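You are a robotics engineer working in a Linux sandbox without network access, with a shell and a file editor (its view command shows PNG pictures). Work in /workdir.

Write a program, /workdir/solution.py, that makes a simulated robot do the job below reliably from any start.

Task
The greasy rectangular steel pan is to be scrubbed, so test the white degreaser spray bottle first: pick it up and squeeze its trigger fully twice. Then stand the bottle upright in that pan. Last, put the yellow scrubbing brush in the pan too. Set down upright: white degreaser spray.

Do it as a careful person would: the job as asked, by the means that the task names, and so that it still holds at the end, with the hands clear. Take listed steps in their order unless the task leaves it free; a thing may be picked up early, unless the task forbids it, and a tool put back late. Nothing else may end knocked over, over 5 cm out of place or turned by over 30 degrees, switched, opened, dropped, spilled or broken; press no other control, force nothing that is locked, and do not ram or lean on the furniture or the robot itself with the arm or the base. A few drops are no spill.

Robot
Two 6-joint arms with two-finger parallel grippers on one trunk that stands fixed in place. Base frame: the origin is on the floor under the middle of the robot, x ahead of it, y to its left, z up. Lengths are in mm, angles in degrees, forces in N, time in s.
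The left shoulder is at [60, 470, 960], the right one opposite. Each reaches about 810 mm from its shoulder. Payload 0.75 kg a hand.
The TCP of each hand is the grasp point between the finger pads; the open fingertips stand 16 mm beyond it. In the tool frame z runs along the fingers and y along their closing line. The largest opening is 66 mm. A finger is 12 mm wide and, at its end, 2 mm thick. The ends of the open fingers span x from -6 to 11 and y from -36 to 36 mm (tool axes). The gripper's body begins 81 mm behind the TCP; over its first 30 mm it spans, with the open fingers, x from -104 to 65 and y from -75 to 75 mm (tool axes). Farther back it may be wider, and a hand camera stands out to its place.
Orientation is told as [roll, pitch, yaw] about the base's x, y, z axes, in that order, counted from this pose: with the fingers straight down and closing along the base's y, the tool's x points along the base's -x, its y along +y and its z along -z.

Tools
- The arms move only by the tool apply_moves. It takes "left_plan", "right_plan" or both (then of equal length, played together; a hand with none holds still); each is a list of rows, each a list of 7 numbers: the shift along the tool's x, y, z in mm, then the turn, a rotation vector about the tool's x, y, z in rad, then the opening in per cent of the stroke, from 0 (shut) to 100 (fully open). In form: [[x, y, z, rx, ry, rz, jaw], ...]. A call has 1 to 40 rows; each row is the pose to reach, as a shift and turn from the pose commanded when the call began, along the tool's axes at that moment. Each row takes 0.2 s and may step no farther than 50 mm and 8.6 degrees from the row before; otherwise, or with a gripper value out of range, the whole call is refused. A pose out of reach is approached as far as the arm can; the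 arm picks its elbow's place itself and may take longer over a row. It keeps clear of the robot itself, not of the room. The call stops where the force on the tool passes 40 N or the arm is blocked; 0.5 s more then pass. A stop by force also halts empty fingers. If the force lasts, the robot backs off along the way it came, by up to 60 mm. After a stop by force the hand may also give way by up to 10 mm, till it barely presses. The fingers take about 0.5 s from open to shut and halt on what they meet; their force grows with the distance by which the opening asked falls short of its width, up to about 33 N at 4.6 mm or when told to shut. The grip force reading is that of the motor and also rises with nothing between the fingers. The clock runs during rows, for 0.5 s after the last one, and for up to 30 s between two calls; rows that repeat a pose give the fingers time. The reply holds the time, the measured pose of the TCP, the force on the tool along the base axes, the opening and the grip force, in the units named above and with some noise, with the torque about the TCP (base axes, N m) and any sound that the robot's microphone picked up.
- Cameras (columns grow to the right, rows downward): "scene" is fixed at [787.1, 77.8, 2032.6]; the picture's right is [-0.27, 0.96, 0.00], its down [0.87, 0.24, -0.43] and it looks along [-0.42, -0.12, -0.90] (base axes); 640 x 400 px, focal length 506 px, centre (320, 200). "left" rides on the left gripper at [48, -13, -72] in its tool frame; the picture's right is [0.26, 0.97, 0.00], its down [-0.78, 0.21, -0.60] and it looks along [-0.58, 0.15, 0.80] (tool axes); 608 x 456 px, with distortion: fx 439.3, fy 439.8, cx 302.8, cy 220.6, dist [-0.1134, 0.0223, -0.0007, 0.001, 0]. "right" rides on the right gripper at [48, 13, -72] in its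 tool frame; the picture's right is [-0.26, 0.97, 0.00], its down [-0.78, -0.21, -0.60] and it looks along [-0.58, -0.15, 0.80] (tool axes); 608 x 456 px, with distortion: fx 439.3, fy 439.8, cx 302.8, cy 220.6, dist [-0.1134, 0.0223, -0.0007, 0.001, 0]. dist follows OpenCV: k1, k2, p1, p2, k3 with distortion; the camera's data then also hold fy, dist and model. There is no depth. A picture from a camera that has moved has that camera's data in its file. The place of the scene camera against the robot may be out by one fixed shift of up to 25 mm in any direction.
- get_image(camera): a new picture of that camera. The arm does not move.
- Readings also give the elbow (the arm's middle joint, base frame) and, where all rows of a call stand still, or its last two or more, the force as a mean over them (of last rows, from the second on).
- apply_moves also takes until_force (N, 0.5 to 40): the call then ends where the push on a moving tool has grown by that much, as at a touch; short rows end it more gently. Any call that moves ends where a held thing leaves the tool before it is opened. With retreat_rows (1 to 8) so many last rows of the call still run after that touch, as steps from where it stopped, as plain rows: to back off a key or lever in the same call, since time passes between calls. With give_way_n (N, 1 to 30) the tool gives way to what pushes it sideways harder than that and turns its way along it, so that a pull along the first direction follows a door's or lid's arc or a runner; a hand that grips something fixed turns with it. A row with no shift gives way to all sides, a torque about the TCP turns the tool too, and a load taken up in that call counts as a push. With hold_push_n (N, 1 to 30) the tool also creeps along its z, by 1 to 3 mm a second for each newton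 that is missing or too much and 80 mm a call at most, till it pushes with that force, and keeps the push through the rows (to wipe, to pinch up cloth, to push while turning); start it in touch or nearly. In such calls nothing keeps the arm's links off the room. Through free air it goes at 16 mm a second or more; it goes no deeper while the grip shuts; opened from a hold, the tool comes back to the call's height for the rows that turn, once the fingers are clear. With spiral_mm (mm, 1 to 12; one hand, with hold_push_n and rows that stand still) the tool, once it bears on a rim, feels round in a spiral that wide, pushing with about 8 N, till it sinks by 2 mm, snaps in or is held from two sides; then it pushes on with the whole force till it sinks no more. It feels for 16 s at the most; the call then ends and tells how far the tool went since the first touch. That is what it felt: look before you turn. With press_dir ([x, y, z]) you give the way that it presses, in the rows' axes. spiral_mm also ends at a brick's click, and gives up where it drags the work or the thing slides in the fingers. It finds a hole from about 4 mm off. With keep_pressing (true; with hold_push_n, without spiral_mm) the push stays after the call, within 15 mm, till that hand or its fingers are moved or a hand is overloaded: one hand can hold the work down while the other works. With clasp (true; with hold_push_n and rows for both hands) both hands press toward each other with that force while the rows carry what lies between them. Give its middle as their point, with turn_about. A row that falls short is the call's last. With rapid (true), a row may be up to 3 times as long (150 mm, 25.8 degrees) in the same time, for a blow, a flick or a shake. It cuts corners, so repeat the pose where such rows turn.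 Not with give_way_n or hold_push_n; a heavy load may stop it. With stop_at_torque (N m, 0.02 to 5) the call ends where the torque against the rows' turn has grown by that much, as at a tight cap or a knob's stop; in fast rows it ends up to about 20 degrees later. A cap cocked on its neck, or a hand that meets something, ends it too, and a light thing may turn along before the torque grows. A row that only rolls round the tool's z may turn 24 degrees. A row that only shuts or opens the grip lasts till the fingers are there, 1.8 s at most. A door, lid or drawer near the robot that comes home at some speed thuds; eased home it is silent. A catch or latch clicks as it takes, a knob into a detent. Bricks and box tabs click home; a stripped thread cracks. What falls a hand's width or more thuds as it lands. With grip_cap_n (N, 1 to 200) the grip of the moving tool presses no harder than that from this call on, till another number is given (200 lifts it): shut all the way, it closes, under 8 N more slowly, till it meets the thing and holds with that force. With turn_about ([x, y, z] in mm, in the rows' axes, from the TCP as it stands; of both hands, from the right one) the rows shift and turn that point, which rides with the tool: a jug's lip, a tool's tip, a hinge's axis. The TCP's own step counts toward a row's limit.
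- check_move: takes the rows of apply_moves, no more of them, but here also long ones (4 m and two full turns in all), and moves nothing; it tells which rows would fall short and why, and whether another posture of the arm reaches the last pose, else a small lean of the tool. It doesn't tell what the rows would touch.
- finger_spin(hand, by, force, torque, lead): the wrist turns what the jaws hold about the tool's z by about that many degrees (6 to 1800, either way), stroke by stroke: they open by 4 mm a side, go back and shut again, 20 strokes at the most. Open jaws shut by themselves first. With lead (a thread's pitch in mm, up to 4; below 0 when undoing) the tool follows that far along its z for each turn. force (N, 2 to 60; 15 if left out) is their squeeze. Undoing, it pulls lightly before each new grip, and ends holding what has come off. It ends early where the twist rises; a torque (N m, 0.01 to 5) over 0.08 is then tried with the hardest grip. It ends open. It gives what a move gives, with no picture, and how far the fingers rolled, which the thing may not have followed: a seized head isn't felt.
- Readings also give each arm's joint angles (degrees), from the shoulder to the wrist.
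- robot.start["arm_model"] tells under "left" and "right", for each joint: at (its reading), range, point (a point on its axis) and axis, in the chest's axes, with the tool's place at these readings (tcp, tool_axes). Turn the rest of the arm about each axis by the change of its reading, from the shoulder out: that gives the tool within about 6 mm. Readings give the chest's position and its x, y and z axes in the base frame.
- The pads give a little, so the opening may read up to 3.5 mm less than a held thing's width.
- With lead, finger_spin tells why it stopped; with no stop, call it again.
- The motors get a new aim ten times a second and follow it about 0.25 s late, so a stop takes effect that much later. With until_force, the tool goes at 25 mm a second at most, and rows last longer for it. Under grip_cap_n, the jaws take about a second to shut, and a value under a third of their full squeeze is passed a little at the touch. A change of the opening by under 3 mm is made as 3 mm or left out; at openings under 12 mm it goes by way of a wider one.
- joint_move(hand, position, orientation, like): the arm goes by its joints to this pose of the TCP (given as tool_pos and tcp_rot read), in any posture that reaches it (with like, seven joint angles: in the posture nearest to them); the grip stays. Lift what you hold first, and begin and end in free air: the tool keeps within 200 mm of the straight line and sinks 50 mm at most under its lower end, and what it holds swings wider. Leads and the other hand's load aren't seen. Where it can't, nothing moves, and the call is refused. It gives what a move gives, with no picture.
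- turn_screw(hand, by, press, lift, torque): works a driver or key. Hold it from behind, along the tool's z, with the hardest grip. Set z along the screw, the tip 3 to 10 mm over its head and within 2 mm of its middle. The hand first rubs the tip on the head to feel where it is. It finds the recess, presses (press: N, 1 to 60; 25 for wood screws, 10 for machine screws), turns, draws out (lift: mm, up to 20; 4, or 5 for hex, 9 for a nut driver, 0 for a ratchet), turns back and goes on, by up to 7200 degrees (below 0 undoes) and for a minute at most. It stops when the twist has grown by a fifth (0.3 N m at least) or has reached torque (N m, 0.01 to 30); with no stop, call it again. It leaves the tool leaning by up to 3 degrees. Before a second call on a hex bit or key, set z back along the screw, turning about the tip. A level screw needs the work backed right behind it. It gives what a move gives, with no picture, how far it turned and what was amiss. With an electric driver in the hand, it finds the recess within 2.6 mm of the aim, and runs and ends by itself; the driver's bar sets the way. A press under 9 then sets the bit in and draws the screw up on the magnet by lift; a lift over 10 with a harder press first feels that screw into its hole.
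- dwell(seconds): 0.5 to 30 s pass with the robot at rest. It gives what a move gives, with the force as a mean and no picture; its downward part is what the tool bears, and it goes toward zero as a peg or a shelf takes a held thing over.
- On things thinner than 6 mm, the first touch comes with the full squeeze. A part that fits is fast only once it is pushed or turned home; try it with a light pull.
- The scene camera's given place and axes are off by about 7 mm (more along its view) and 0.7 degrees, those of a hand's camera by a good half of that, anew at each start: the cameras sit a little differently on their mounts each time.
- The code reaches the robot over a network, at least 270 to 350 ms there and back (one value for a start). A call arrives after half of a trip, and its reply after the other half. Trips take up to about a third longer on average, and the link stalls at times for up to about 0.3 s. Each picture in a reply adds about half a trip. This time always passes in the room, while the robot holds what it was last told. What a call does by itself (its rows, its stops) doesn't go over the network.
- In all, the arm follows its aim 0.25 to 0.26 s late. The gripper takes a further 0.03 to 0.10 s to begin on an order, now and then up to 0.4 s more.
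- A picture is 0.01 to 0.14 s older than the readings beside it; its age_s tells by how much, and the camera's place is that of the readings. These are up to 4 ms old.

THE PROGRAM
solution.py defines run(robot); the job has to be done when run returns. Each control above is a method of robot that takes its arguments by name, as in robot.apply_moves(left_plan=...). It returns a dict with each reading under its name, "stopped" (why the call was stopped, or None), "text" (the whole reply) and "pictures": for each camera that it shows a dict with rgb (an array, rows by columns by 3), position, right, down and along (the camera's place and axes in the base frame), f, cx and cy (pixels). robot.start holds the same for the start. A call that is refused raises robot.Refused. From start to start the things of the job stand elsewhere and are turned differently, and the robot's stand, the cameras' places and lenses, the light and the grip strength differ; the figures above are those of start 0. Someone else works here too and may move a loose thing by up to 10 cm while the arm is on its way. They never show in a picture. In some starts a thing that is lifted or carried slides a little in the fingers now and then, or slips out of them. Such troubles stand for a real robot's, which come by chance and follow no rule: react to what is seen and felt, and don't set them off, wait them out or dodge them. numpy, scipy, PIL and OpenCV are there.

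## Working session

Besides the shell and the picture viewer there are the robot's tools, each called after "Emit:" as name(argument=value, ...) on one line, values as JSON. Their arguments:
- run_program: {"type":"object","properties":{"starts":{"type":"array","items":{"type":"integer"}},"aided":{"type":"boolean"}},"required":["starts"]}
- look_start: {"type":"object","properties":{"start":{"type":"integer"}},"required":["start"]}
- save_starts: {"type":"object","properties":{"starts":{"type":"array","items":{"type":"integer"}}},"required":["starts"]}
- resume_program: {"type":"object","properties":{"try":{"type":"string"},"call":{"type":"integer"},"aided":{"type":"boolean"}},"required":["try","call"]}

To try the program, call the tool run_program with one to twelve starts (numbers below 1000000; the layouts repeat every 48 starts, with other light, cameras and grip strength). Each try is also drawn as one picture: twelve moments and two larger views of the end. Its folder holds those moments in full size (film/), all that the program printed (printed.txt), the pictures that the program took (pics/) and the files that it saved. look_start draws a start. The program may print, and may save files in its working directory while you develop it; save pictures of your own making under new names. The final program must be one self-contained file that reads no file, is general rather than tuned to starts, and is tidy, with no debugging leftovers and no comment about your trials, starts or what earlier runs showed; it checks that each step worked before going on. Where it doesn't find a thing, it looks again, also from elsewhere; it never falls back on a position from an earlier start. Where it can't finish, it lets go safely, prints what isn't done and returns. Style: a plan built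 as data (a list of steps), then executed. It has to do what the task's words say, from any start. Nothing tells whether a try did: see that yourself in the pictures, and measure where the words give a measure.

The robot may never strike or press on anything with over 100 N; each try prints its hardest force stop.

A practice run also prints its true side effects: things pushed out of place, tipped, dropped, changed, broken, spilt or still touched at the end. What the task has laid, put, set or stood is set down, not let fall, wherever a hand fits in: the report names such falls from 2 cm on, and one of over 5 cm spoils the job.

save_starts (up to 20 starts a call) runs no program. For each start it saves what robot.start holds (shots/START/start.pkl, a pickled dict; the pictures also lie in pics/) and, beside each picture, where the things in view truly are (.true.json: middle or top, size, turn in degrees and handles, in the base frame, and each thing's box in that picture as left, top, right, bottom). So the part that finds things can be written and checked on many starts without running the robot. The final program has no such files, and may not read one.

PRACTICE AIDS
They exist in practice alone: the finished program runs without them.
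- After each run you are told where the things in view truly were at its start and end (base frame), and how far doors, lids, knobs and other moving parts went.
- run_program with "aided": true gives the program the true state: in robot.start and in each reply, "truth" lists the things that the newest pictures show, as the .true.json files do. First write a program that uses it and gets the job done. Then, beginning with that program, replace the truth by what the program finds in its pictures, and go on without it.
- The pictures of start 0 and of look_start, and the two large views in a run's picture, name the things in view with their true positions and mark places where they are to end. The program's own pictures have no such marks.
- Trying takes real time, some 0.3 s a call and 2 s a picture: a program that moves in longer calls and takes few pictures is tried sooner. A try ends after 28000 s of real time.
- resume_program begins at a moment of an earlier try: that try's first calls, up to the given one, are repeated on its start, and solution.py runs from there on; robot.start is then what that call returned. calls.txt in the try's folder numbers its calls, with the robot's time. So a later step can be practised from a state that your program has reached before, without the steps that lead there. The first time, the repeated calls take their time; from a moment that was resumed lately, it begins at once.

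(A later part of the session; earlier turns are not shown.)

```bash
cd /workdir/dev; cat src/c_shapes.py src/d_vision.py
```

```text
# ---------------------------------------------------------------- shapes
# A shape is a list of convex parts, each given by its corner points. A thing's origin is
# the middle of its foot; x runs toward the bottle's nozzle or along the brush or the pan.

COUNTER = 855.0
BOTTLE_RADIUS, BOTTLE_HEIGHT = 42.0, 310.0
COLLAR, COLLAR_RADIUS = 252.5, 16.4
PAN_HEIGHT, PAN_FLOOR = 100.0, 4.0
PAN_OUTSIDE, PAN_MOUTH, PAN_BOTTOM = np.array([[162.5, 132.5], [147.5, 117.5], [135.0, 105.0]])
BRUSH_HEIGHT = 84.0


def lathe(*rings):
    angles = np.linspace(0, 2 * np.pi, 28, endpoint=False)
    return np.array([(r * np.cos(a), r * np.sin(a), z) for z, r in rings for a in angles])


def plate(half_width, *corners):
    """An x-z polygon, thickened along y."""
    return np.array([(x, y, z) for x, z in corners for y in (-half_width, half_width)], float)


def slab(heights, *corners):
    """An x-y polygon, mirrored in y and thickened along z."""
    return np.array([(x, s * y, z) for x, y in corners for s in (-1, 1) for z in heights], float)


def tube(half_width, half_depth, *path):
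    """An oval tube along an x-z path, as one part for each stretch."""
    path = np.array(path, float)
    across = unit(np.gradient(path, axis=0))[:, ::-1] * (-1, 1)
    angles = np.linspace(0, 2 * np.pi, 12, endpoint=False)
    rings = [[(x + half_depth * np.cos(a) * u, half_width * np.sin(a), z + half_depth * np.cos(a) * v)
              for a in angles] for (x, z), (u, v) in zip(path, across)]
    return [np.array(a + b) for a, b in zip(rings, rings[1:])]


def rounded_rectangle(half, radius, z):
    angles = np.radians([0, 22.5, 45, 67.5, 90])
    return np.array([(sx * (half[0] - radius + radius * np.cos(a)),
                      sy * (half[1] - radius + radius * np.sin(a)), z)
                     for sx in (-1, 1) for sy in (-1, 1) for a in angles])


BOTTLE_BODY = [
    lathe((0, 39), (4, 42), (50, 42), (95, 42), (138, 42), (146, 41.5), (152, 38.8), (191, 20)),
    lathe((191, 20), (215, 16.1)),
    lathe((215, 16.1), (236.6, 19.1), (240.6, 18.5), (252.5, 12.6)),
    lathe((252.5, 16.4), (272, 16.4)),
]
TRIGGER_PIVOT, TRIGGER_STOP = np.array([33.5, 0, 293]), 22
TRIGGER = [
    plate(5.3, (27, 289), (36.1, 288.4), (42.2, 264.5), (34.2, 262.5)),
    plate(5.3, (42.2, 264.5), (34.2, 262.5), (50.7, 237.1), (55.2, 239.6)),
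]
BOTTLE_HEAD = [
    plate(10.2, (-13.3, 272), (11.8, 272), (15.8, 292), (-20.1, 288.5)),
    plate(10.4, (-34.8, 291), (-19, 287.7), (41.6, 294.7), (41, 307), (39, 310), (-22.5, 308.4),
          (-28.8, 305.7), (-32.5, 299.3)),
    plate(7.2, (41, 295.7), (54.7, 295.7), (54.7, 308.8), (41, 308.8)),
]
BRUSH_PARTS = [
    slab((25.5, 32.5), (-81, 16), (-74, 24), (0, 29.2), (41.6, 31.6), (57, 26.8), (74.5, 12.5), (82, 4)),
    *tube(13.7, 8.5, (-61.5, 32), (-66.5, 58), (-62, 68.5), (-51, 75.5), (0, 75.5), (36.5, 75), (48, 67.6),
          (53, 56.5), (59, 32)),
]


@dataclass(frozen=True, eq=False)
class Look:
    """How a thing shows in a picture."""
    parts: list
    colour: str         # its entry in View.channel
    reverse: float      # worth of an edge whose contrast runs the wrong way
    middle: tuple       # the point that it is turned about in a fit
    inside: list        # points that show its colour


def bottle_look(pulled):
    trigger = [TRIGGER_PIVOT + (part - TRIGGER_PIVOT) @ spin("y", pulled).T for part in TRIGGER]
    return Look(BOTTLE_BODY + BOTTLE_HEAD + trigger, "white", 0.7, (0, 0, 240),
                [(0, 0, z) for z in (30, 70, 150, 180, 210, 240, 300)])


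BOTTLE = bottle_look(0)
PLAIN_BOTTLE = Look(BOTTLE_BODY, "white", 0.5, (0, 0, 130), BOTTLE.inside)
NECK = Look(BOTTLE_BODY[1:3], "white", 0.7, (0, 0, 225), [(0, 0, 225)])
BRUSH = Look(BRUSH_PARTS, "yellow", 0.0, (0, 0, 60),
             [(x, 0, z) for x in (-45, -15, 15, 45) for z in (35, 75)])
PAN = Look([rounded_rectangle(PAN_MOUTH, 22, PAN_HEIGHT)], "brown", 0.0, (0, 0, PAN_HEIGHT),
           [(x, y, PAN_HEIGHT) for x in (-100, -35, 35, 100) for y in (-70, 0, 70)])


def finger_parts(opening):
    """Both fingers in the tool's frame."""
    sections = ((16.6, -2.3, 7.7, 0, 1.6), (-45, -22.6, 21, 5.3, 26))
    return [np.array([(x, side * (opening / 2 + y), z) for z, low, high, inner, outer in sections
                      for x in (low, high) for y in (inner, outer)]) for side in (-1, 1)]


FULL_OPENING = 66.0
FINGERS = Look(finger_parts(FULL_OPENING), "black", 0.0, (0, 0, 16), [(0, -37, 8), (0, 37, 8)])


# ---------------------------------------------------------------- vision
# A thing is found by laying its shape's outline over the edges of a picture: a search over
# places and turns first, then a least-squares fit of the pose.

DIRECTIONS = 16
LIKELY, SURE = 0.45, 0.56       # scores of a fit in a hand camera's picture


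@dataclass
class Sighting:
    pose: np.ndarray
    score: float        # how well the outline lies on edges, 0 to 1
    seen: float         # share of the outline that is in view
    colour: float       # how well the inside has the thing's colour, 0 to 1

    @property
    def worth(self):
        return self.seen * self.score + (1 - self.seen) * 0.5 + 0.3 * (self.colour - 1)

    def beats(self, score):
        """Whether it scores higher than this; more is asked of an outline of which little is in view."""
        return self.seen > 0.15 and self.score > score + max(0.3 - self.seen, 0)


def sample(image, pixels):
    grid = np.asarray(pixels, np.float32).reshape(len(pixels), -1, 2)
    values = cv2.remap(image, grid, None, cv2.INTER_LINEAR, borderMode=cv2.BORDER_CONSTANT)
    return values.reshape(np.shape(pixels)[:-1] + image.shape[2:])


class View:
    """A picture, freed of distortion and colour cast, with its camera."""

    def __init__(self, picture, camera=None):
        rgb = np.asarray(picture["rgb"], np.float32)
        self.f, self.centre = picture["f"], np.array([picture["cx"], picture["cy"]], float)
        self.camera = self.camera_of(picture) if camera is None else camera
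        self.open = np.ones(rgb.shape[:2], np.float32)
        if picture.get("dist") is not None:
            lens = np.array([[self.f, 0, self.centre[0]], [0, picture.get("fy", self.f), self.centre[1]], [0, 0, 1]])
            self.centre = self.centre + 20
            ideal = np.array([[self.f, 0, self.centre[0]], [0, self.f, self.centre[1]], [0, 0, 1]])
            maps = cv2.initUndistortRectifyMap(lens, np.asarray(picture["dist"], float), None, ideal,
                                               (rgb.shape[1] + 40, rgb.shape[0] + 40), cv2.CV_32FC1)
            rgb = cv2.remap(rgb, *maps, cv2.INTER_LINEAR, borderMode=cv2.BORDER_REPLICATE)
            self.open = cv2.remap(self.open, *maps, cv2.INTER_NEAREST)
        self.open = cv2.erode(self.open, np.ones((5, 5)), borderValue=0)
        some = rgb[::4, ::4].reshape(-1, 3)
        brightest = np.maximum(np.percentile(some, 99, axis=0), 205)
        self.glare = cv2.erode((cv2.blur(rgb, (2, 2)) > brightest - 7).all(2).astype(np.float32), np.ones((3, 3)))
        high, low = some.max(1), some.min(1)
        grey = some[(high > 70) & (high < 245) & (high - low < 0.33 * high)]
        if len(grey) > 200:
            rgb = rgb / np.median(grey / grey.mean(1, keepdims=True), axis=0).astype(np.float32)
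        self.rgb = rgb
        self.channels = {}

    @staticmethod
    def camera_of(picture):
        axes = np.stack([picture[name] for name in ("right", "down", "along")], axis=1)
        return pose_of(picture["position"], Rotation.from_matrix(axes).as_matrix())

    def project(self, points):
        local = apply(inverse(self.camera), points)
        return self.centre + self.f * local[..., :2] / np.maximum(local[..., 2:], 1.0)

    def ray(self, pixel):
        return self.camera[:3, :3] @ np.append((pixel - self.centre) / self.f, 1.0)

    def at_height(self, pixel, z):
        ray = self.ray(pixel)
        return self.camera[:3, 3] + ray * (z - self.camera[2, 3]) / ray[2]

    def hulls(self, parts, pose):
        """For each part in front of the camera: the corners on its outline, and their pixels."""
        to_camera = inverse(self.camera) @ pose
        for part in parts:
            local = apply(to_camera, part)
            ahead = local[:, 2] > 0.3 * np.hypot(local[:, 0], local[:, 1]) + 5
            if ahead.sum() >= 3:
                pixels = self.centre + self.f * local[ahead, :2] / local[ahead, 2:]
                order = cv2.convexHull(pixels.astype(np.float32), returnPoints=False)[:, 0]
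                if len(order) >= 3:
                    yield part[ahead][order], pixels[order]

    def hide(self, parts, pose, margin):
        """Leaves what lies behind these parts out of all fits."""
        for _, pixels in self.hulls(parts, pose):
            corners = np.round(pixels).astype(np.int32)
            cv2.fillConvexPoly(self.open, corners, 0.0)
            cv2.polylines(self.open, [corners], True, 0.0, 2 * margin)

    def telling(self, look):
        """Where an edge of such a thing would show: a white one's doesn't in glare."""
        return self.open * (1 - self.glare) if look.colour == "white" else self.open

    def outline(self, parts, pose, count):
        """About `count` points on the outline: in the thing's frame, as pixels, and their normals."""
        hulls = list(self.hulls(parts, pose))
        if not hulls:
            return np.zeros((0, 3)), np.zeros((0, 2)), np.zeros((0, 2))
        sides = [np.roll(pixels, -1, axis=0) - pixels for _, pixels in hulls]
        corners, starts = (np.concatenate(x) for x in zip(*hulls))
        ends = np.concatenate([np.roll(c, -1, axis=0) for c, _ in hulls])
        first = np.cumsum([0] + [len(s) for s in sides[:-1]])
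        sides = np.concatenate(sides)
        normals = unit(sides[:, ::-1] * (1, -1))
        away = np.linalg.norm(starts + sides / 2 - self.centre, axis=1) / self.f
        lengths = np.linalg.norm(sides, axis=1) * (away < 2) + 1e-6
        reached = np.cumsum(lengths)
        count = int(count * (2 if len(hulls) > 1 else 1))
        marks = (np.arange(count) + 0.5) * reached[-1] / count
        side = np.searchsorted(reached, marks)
        share = 1 - ((reached[side] - marks) / lengths[side])[:, None]
        points = corners[side] + share * (ends[side] - corners[side])
        pixels = self.project(apply(pose, points))
        beyond = (pixels + 1.5 * normals[side]) @ normals.T - (starts * normals).sum(1)
        free = (np.maximum.reduceat(beyond, first, axis=1) > 0).all(1)
        return points[free], pixels[free], normals[side][free]

    def channel(self, colour):
        """The gradient of a measure that is high inside such a thing, and its colour's likeness."""
        if colour not in self.channels:
            red, green, blue = cv2.split(cv2.GaussianBlur(self.rgb, (0, 0), 0.8))
            high, low = np.maximum(np.maximum(red, green), blue), np.minimum(np.minimum(red, green), blue)
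            if colour == "white":
                measure = (low + (red + green + blue) / 3) / 8
                likeness = np.clip((low - 50) / 70, 0, 1) * np.clip(2.2 - 8 * (high - low) / (high + 1), 0, 1)
            elif colour == "yellow":
                likeness = (np.minimum(red, green) - blue - 1.2 * np.maximum(abs(red - green) - 0.2 * high, 0)
                            - 2 * np.maximum(green - red, 0)) / (high + 25)
                measure, likeness = 30 * np.clip(likeness, 0.05, 0.4), np.clip(5 * likeness - 0.5, 0, 1)
            elif colour == "brown":
                measure = -14 * np.log(blue + 25)
                likeness = np.clip(8 * (np.minimum(green, red) - blue) / (high + 10), 0, 1) * (red > 1.05 * green)
            else:
                measure, likeness = -14 * np.log(high + 25), np.clip((130 - high) / 50, 0, 1)
            gradient = np.dstack([cv2.Sobel(measure, cv2.CV_32F, *order) / 8 for order in ((1, 0), (0, 1))])
            ramp = (cv2.GaussianBlur(gradient, (0, 0), 3) * gradient).sum(2) / ((gradient ** 2).sum(2) + 1e-6)
            gradient *= np.clip(1.25 * (1 - ramp), 0, 1)[..., None]
            self.channels[colour] = gradient, cv2.blur(likeness.astype(np.float32), (3, 3))
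        return self.channels[colour]

    @staticmethod
    def edge_worth(gradient, normals, reverse):
        """Strength and likeness (0 to 1) of an outline with these normals, given the gradients."""
        inward = -(gradient[..., 0] * normals[..., 0] + gradient[..., 1] * normals[..., 1])
        aligned = (inward ** 2 / (gradient[..., 0] ** 2 + gradient[..., 1] ** 2 + 0.02)) ** 2
        worth = aligned * np.where(inward > 0, np.float32(1), np.float32(reverse))
        return np.abs(inward) * worth, np.tanh(np.abs(inward) / 0.7) * worth

    def search(self, look, poses, reach, stride, unseen=0.25):
        """Slides each pose's outline by up to `reach` pixels; gives (worth, pose, shift), best first.

        What is out of view counts as much as `unseen`."""
        gradient, likeness = self.channel(look.colour)
        steps = int(reach // stride)
        rim = 2 * steps + 2
        maps, telling = [], self.telling(look)
        for angle in np.arange(DIRECTIONS) * 2 * np.pi / DIRECTIONS:
            worth = self.edge_worth(gradient, np.float32([np.cos(angle), np.sin(angle)]), look.reverse)[1]
            worth = cv2.dilate(cv2.blur(worth, (2, 2)), np.ones((stride + 1, stride + 1)))
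            maps.append(np.where(telling > 0, cv2.blur(worth, (stride + 1, stride + 1)), unseen))
        maps.append(np.where(self.open > 0, likeness, 0.7))
        maps = [np.pad(m[::stride, ::stride], rim, constant_values=unseen if i < DIRECTIONS else 0.7)
                for i, m in enumerate(maps)]
        limit = np.array(maps[0].shape[::-1]) - steps - 1

        def slide(pixels, layers):
            total = np.zeros((2 * steps + 1, 2 * steps + 1), np.float32)
            for (u, v), layer in zip(np.clip(np.round(pixels / stride).astype(int) + rim, steps, limit), layers):
                total += maps[layer][v - steps:v + steps + 1, u - steps:u + steps + 1]
            return total / len(pixels)

        found = []
        for pose in poses:
            _, pixels, normals = self.outline(look.parts, pose, 110)
            if len(pixels):
                layers = np.round(np.arctan2(normals[:, 1], normals[:, 0]) * DIRECTIONS / (2 * np.pi)).astype(int)
                total = slide(pixels, layers % DIRECTIONS)
                total += 0.3 * slide(self.project(apply(pose, look.inside)), itertools.repeat(DIRECTIONS))
                v, u = np.unravel_index(total.argmax(), total.shape)
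                found.append((total[v, u], pose, (np.array([u, v]) - steps) * stride))
        return sorted(found, key=lambda f: -f[0])

    def fit(self, look, pose, slack, reaches=(8, 5, 3, 3)):
        """Draws the pose onto the nearest edges. slack: expected error along and about x, y, z."""
        gradient, likeness = self.channel(look.colour)
        spread = np.concatenate([slack[:3], np.radians(slack[3:])])
        moved, telling = np.zeros(6), self.telling(look)
        for reach in reaches:
            points, pixels, normals = self.outline(look.parts, pose, 260)
            shown = sample(telling, pixels) > 0.99 if len(pixels) else np.zeros(0, bool)
            if shown.sum() < 12:
                return Sighting(pose, 0.0, 0.0, 0.0)
            points, pixels, normals = apply(pose, points[shown]), pixels[shown], normals[shown]
            offsets = np.linspace(-reach, reach, 4 * reach + 1)
            across = sample(gradient, pixels[:, None] + offsets[:, None] * normals[:, None])
            strength, worth = self.edge_worth(across, normals[:, None], look.reverse)
            peak = np.zeros(strength.shape, bool)
            peak[:, 1:-1] = (strength[:, 1:-1] >= strength[:, :-2]) & (strength[:, 1:-1] > strength[:, 2:])
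            best = (peak * worth * strength ** 0.3 * np.exp(-(offsets / reach) ** 2)).argmax(1)
            rows = np.arange(len(best))
            gaps, trust = offsets[best], (worth * peak)[rows, best]
            middle = apply(pose, look.middle)
            nudges = [np.broadcast_to(e, points.shape) for e in np.eye(3)]
            nudges += [np.cross(e, points - middle) for e in np.eye(3)]
            slopes = np.stack([((self.project(points + 1e-3 * n) - pixels) * normals).sum(1) / 1e-3
                               for n in nudges], axis=1)
            step = np.zeros(6)
            for width in np.linspace(0.6 * reach, 0.25 * reach, 5):
                weights = 0.1 * trust / (1 + ((gaps - slopes @ step) / width) ** 2) ** 2
                step = np.linalg.solve(slopes.T @ (weights[:, None] * slopes) + np.diag(spread ** -2.0),
                                       slopes.T @ (weights * gaps) - moved / spread ** 2)
            moved += step
            pose = shifted(turned(pose, turn_matrix(step[3:]), middle), step[:3])
        near = np.abs(offsets - (slopes @ step)[:, None]) <= 1.3
        inside = self.project(apply(pose, look.inside))
        clear = sample(self.open, inside) > 0.99
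        colour = sample(likeness, inside[clear]).mean() if clear.any() else 0.7
        return Sighting(pose, float((worth * near * peak).max(1).mean()), float(shown.mean()), float(colour))


def slid_on_level(view, look, pose, shift):
    """The pose moved on its level so that it shows `shift` pixels away."""
    middle = apply(pose, look.middle)
    return shifted(pose, view.at_height(view.project(middle) + shift, middle[2]) - middle)


def best_of(sightings):
    return max(sightings, key=lambda s: s.worth, default=None)


def surest(sightings):
    return max(filter(None, sightings), key=lambda s: (s.beats(LIKELY), s.worth), default=None)


def likely(sighting):
    return sighting if sighting and sighting.beats(LIKELY) else None


WORK_AREA = np.array([[200.0, -600.0], [800.0, 500.0]])
# Slacks for View.fit
ON_LEVEL, CLOSE_BY, IN_HAND = np.array([[30, 30, 25, 0.3, 0.3, 20], [15, 15, 15, 4, 4, 15], [3, 3, 3, 2, 2, 2]])


def colour_patches(view, look, z, least_area):
    """Middles, on the level z, of the larger patches of a thing's colour in the work area."""
    mask = cv2.morphologyEx((view.channel(look.colour)[1] > 0.5).astype(np.uint8), cv2.MORPH_OPEN, np.ones((3, 3)))
    _, _, stats, middles = cv2.connectedComponentsWithStats(mask)
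    scale = (view.camera[2, 3] - z) / view.f
    places = [view.at_height(middle, z) for middle, stat in zip(middles[1:], stats[1:])
              if stat[cv2.CC_STAT_AREA] * scale ** 2 > least_area]
    return [p for p in places if (p[:2] > WORK_AREA[0]).all() and (p[:2] < WORK_AREA[1]).all()]


def likeliest(view, look, poses, reach, stride, count):
    """The best few results of a search, as poses, with only a few at one place."""
    kept = []
    for _, pose, shift in view.search(look, poses, reach, stride):
        pose = slid_on_level(view, look, pose, shift)
        if len(kept) < count and sum(1 + (angle_between(pose, k) < 25) for k in kept if distance(pose, k) < 40) < 3:
            kept.append(pose)
    return kept


def find_among(view, look, poses, reach, count):
    """The best fit near one of some poses, after a coarse and a fine search."""
    rough = likeliest(view, look, poses, reach, 2, count)
    poses = [shifted(pose @ standing(0, 0, 0, yaw), up * UP) for pose in rough for yaw in range(-8, 9, 4)
             for up in ((-20, 0, 20) if look is PAN else (0,))]
    return best_of(view.fit(look, pose, ON_LEVEL, (4, 3, 3)) for pose in likeliest(view, look, poses, 14, 1, 8))


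def area_cells(size):
    return [(x, y) for x in np.arange(WORK_AREA[0, 0] + size / 2, WORK_AREA[1, 0], size)
            for y in np.arange(WORK_AREA[0, 1] + size / 2, WORK_AREA[1, 1], size)]


def find_pan(view):
    poses = [standing(x, y, COUNTER, yaw) for x, y in area_cells(200) for yaw in range(0, 180, 8)]
    return find_among(view, PAN, poses, 56, 4)


def find_brush(view):
    poses = [standing(x, y, COUNTER, yaw) for x, y, _ in colour_patches(view, BRUSH, COUNTER + 55, 1200)
             for yaw in range(0, 360, 10)]
    return find_among(view, BRUSH, poses, 24, 8)


def find_bottle(view):
    cells = [standing(x, y, COUNTER, 0) for x, y in area_cells(100)]
    promising = [cell for _, cell, _ in view.search(PLAIN_BOTTLE, cells, 28, 2)[:16]]
    poses = [cell @ standing(0, 0, 0, yaw) for cell in promising for yaw in range(0, 360, 15)]
    return find_among(view, BOTTLE, poses, 28, 40)


def find_near(view, look, expected, yaws, slack):
    """Looks in a hand camera's picture for a thing within about `slack` mm of where it is expected."""
    middle = apply(expected, look.middle)
    sight, span = unit(middle - view.camera[:3, 3]), np.linalg.norm(middle - view.camera[:3, 3])
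    depths = np.linspace(-slack, slack, 2 * int(round(slack / span / 0.07)) + 1) if slack > 0.035 * span else [0]
    asides, reach = ((-0.7, 0, 0.7), 0.45 * slack) if slack > 0.15 * span else ((0,), slack)
    poses = [shifted(turned(expected @ standing(0, 0, 0, yaw), turn_matrix(np.radians(tilt) * sight), middle),
                     depth * sight + aside * slack * view.camera[:3, 0])
             for yaw, depth, aside, tilt in itertools.product(yaws, depths, asides, (-4, 0, 4) if slack > 12 else (0,))]
    kept = []
    for _, pose, shift in view.search(look, poses, min(view.f * (reach / span + 0.09), 200), 4, 0.35):
        middle = apply(pose, look.middle)
        depth = apply(inverse(view.camera), middle)[2]
        pose = shifted(pose, view.camera[:3, 3] + depth * view.ray(view.project(middle) + shift) - middle)
        if len(kept) < 12 and sum(distance(pose, k) < slack / 3 and angle_between(pose, k) < 10 for k in kept) < 2:
            kept.append(pose)
    return surest(view.fit(look, pose, CLOSE_BY, (12, 8, 5, 3, 3)) for pose in kept)


def find_about(view, look, expected, slack):
    """Like find_near, but it searches on, ever more widely and round its best find, until it is sure."""
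    found = None
    for yaws, more in (((0,), 0), ((-33, -22, -11, 11, 22, 33), 0), ((-24, -12, 0, 12, 24), 15)):
        found = surest([found, find_near(view, look, expected, yaws, slack + more)])
        if found and (slack > 12 or not found.beats(SURE)):
            found = surest([found, find_near(view, look, found.pose, (-12, 0, 12), 14)])
        if found and found.beats(SURE):
            break
    return found


def find_from_afar(view, look):
    """Searches all of the work area that a hand's camera has in view."""
    cells = [standing(x, y, COUNTER, 0) for x, y in area_cells(200)]
    found = [find_near(view, look, cell, range(0, 360, 20), 80) for cell in cells
             if (np.abs(view.project(apply(cell, look.middle)) - view.centre) < view.centre + 40).all()]
    return best_of(s for s in found if s and s.seen > 0.6 and s.colour > 0.45 and abs(s.pose[2, 3] - COUNTER) < 50)


def trigger_pull(view, pose, side):
    """By how many degrees a close picture shows the trigger pulled (or None), and the bottle turned from a pose."""
    rough = [s.pose for angle, turn in ((14, 0), (TRIGGER_STOP, 0), (TRIGGER_STOP, 22 * side))
             if (s := find_about(view, bottle_look(angle), pose @ standing(0, 0, 0, turn), 10))]
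    found = {angle: surest(view.fit(bottle_look(angle), guess, CLOSE_BY, (8, 5, 3, 3)) for guess in rough)
             for angle in (10, 14, 16, 18, 20, TRIGGER_STOP)}
    scores = {angle: s.score + 0.02 * (angle == TRIGGER_STOP) for angle, s in found.items() if likely(s)}
    angle = max(scores, key=scores.get, default=None)
    return angle, yaw_of(inverse(pose) @ found[angle].pose) if scores else 0.0


def pivoted_brush(view, tool, grip):
    """The pose of a held brush that has turned between the fingers, or None where it hasn't."""
    def fit(angle, sunk):
        pose = tool @ pose_of(axes=spin("y", angle)) @ inverse(shifted(grip, sunk * UP))
        return view.fit(BRUSH, pose, IN_HAND, (12, 8, 5, 3, 3))

    best = max((fit(angle, sunk) for angle in range(-35, 36, 5) for sunk in (0, 4, 8)), key=lambda s: s.score)
    return best.pose if best.score > max(LIKELY, fit(0, 0).score + 0.3) else None


def collar_sights(view, pose):
    """The lines of sight to the dark underside of a held bottle's collar, as expected and as seen, or None."""
    camera = apply(inverse(pose), view.camera[:3, 3])
    toward = unit(camera * (1, 1, 0))
    angles = np.radians(heading(toward) + np.arange(-72, 73, 8))
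    shifts = np.array(list(itertools.product(np.arange(-15.0, 29), range(-4, 5, 2), np.arange(-50.0, 10))))
    shifts = shifts @ np.array([toward, np.cross(UP, toward), UP])
    grey = np.log(cv2.GaussianBlur(view.rgb.mean(2), (0, 0), 1.2) + 10)

    def shade(radius, z):
        arc = np.stack([radius * np.cos(angles), radius * np.sin(angles), np.full(len(angles), z)], axis=1)
        return sample(grey, view.project(apply(pose, arc + shifts[:, None])))

    underside, side = shade(COLLAR_RADIUS - 0.8, COLLAR), shade(COLLAR_RADIUS, COLLAR + 1.5)
    neck = np.maximum(shade(COLLAR_RADIUS, COLLAR - 7), shade(COLLAR_RADIUS, COLLAR - 10))
    worth = np.tanh((side - underside) / 0.4).mean(1) + np.tanh((neck - underside)[:, 6:-6] / 0.4).mean(1)
    sight = COLLAR_RADIUS * toward + COLLAR * UP - camera
    return (sight, sight + shifts[worth.argmax()]) if worth.max() > 1.1 else None


def bottle_slide(view, pose):
    """By how much a held bottle has slid from a pose, in that pose's frame, or None. It never slides up."""
    if (sights := collar_sights(view, pose)) is None:
        return None
    expected, seen = sights
    guesses = [pose @ pose_of(seen * (expected[2] - down) / seen[2] - expected) for down in range(-6, 61, 11)]
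    fits = [view.fit(NECK, guess, np.array([5, 5, 4, 8, 8, 0.3]), (24, 16, 12, 8, 5, 3)) for guess in guesses]
    slides = [apply(inverse(pose) @ fit.pose, NECK.middle) - NECK.middle
              for fit in sorted(fits, key=lambda s: -s.score) if fit.score > 0.2]
    return next((slide for slide in slides if slide[2] < 4), None)
```

```bash
cd /workdir/dev; cat montage.py | head -30; cat rp.py; cat tail_stuck.py; cat mk.sh; python - <<'E'
from PIL import Image
R='/workdir/runs/066_start9149/pics/'
n=['024_right','027_right','031_right','037_right','059_right','066_right','069_right','072_right','075_right','080_right','089_right','097_right']
W,H=456,342
im=Image.new('RGB',(W*4,H*3))
from PIL import ImageDraw
for i,k in enumerate(n):
    a=Image.open(R+k+'.png').convert('RGB').resize((W,H))
    ImageDraw.Draw(a).text((5,5),k,fill=(255,0,0))
    im.paste(a,((i%4)*W,(i//4)*H))
im.save('/tmp/m9149.png')
E
```

```text
import pickle,numpy as np,cv2,sys,json
def load(i): return pickle.load(open(f'/workdir/shots/{i}/start.pkl','rb'))
for g in range(4):
    ims=[]
    for i in range(g*12,g*12+12):
        s=load(i); im=s['pictures']['scene']['rgb'][:,:,::-1].copy()
        cv2.putText(im,str(i),(5,25),0,0.9,(0,255,0),2); ims.append(im)
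    cv2.imwrite(f'/workdir/dev/m{g}.png',np.vstack([np.hstack(ims[r*3:r*3+3]) for r in range(4)]))
for i in range(48):
    t=json.load(open(f'/workdir/shots/{i}/pics/000_scene.true.json'))['things']
    d={x['name']:x for x in t}
    s=load(i)
    def f(n):
        x=d.get(n)
        return None if x is None else (x['centre'],x.get('yaw'),x.get('size'))
    print(i,f('white degreaser spray'),f('scrubbing brush'),f('steam pan'),[n for n in d if n not in('white degreaser spray','scrubbing brush','steam pan','gastro pan','degreaser trigger','sponge')],s['left_tool_pos'],s['right_tool_pos'])
# helpers for tries without harness
from ld import *
import json
from PIL import Image
np.set_printoptions(suppress=True,precision=1,linewidth=200)
def pic(d,n):
    f=glob.glob(f'/workdir/runs/{d}/pics/{n:03d}_*.png' if isinstance(n,int) else f'/workdir/runs/{d}/pics/{n}.png')[0]
    p=json.load(open(f[:-4]+'.json')); p['rgb']=np.array(Image.open(f).convert('RGB')); p['cam']=f[:-4].split('_')[-1]
    if p['cam']!='scene' and 'f' not in p: p['f']=p['fx']
    return p

_init=Job.__init__
def _i(job,robot):
    _init(job,robot); rig=job.rig
    for h,a in rig.arms.items():
        p=rig.picture(h); a.mount=inverse(a.pose)@View.camera_of(p)
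        if h=='left': a.calibrate(p)
    arm=rig.arms['right']; arm.jaw=0.0; arm.held='bottle'
    arm.grip=arm.fresh=waist_grip(int(heading(arm.pose[:3,2])-192))
    job.room.biases['right']=np.array([-2.,10,-10])
    job.room.survey(); job.squeezes=2; job.begun=True
Job.__init__=_i
#!/bin/bash
cd /workdir/dev; if [ "$1" = final ]; then cat src/*.py > ../solution.py; else cat src/*.py harness.py > ../solution.py; fi; python -c "import ast;ast.parse(open('/workdir/solution.py').read())"
```

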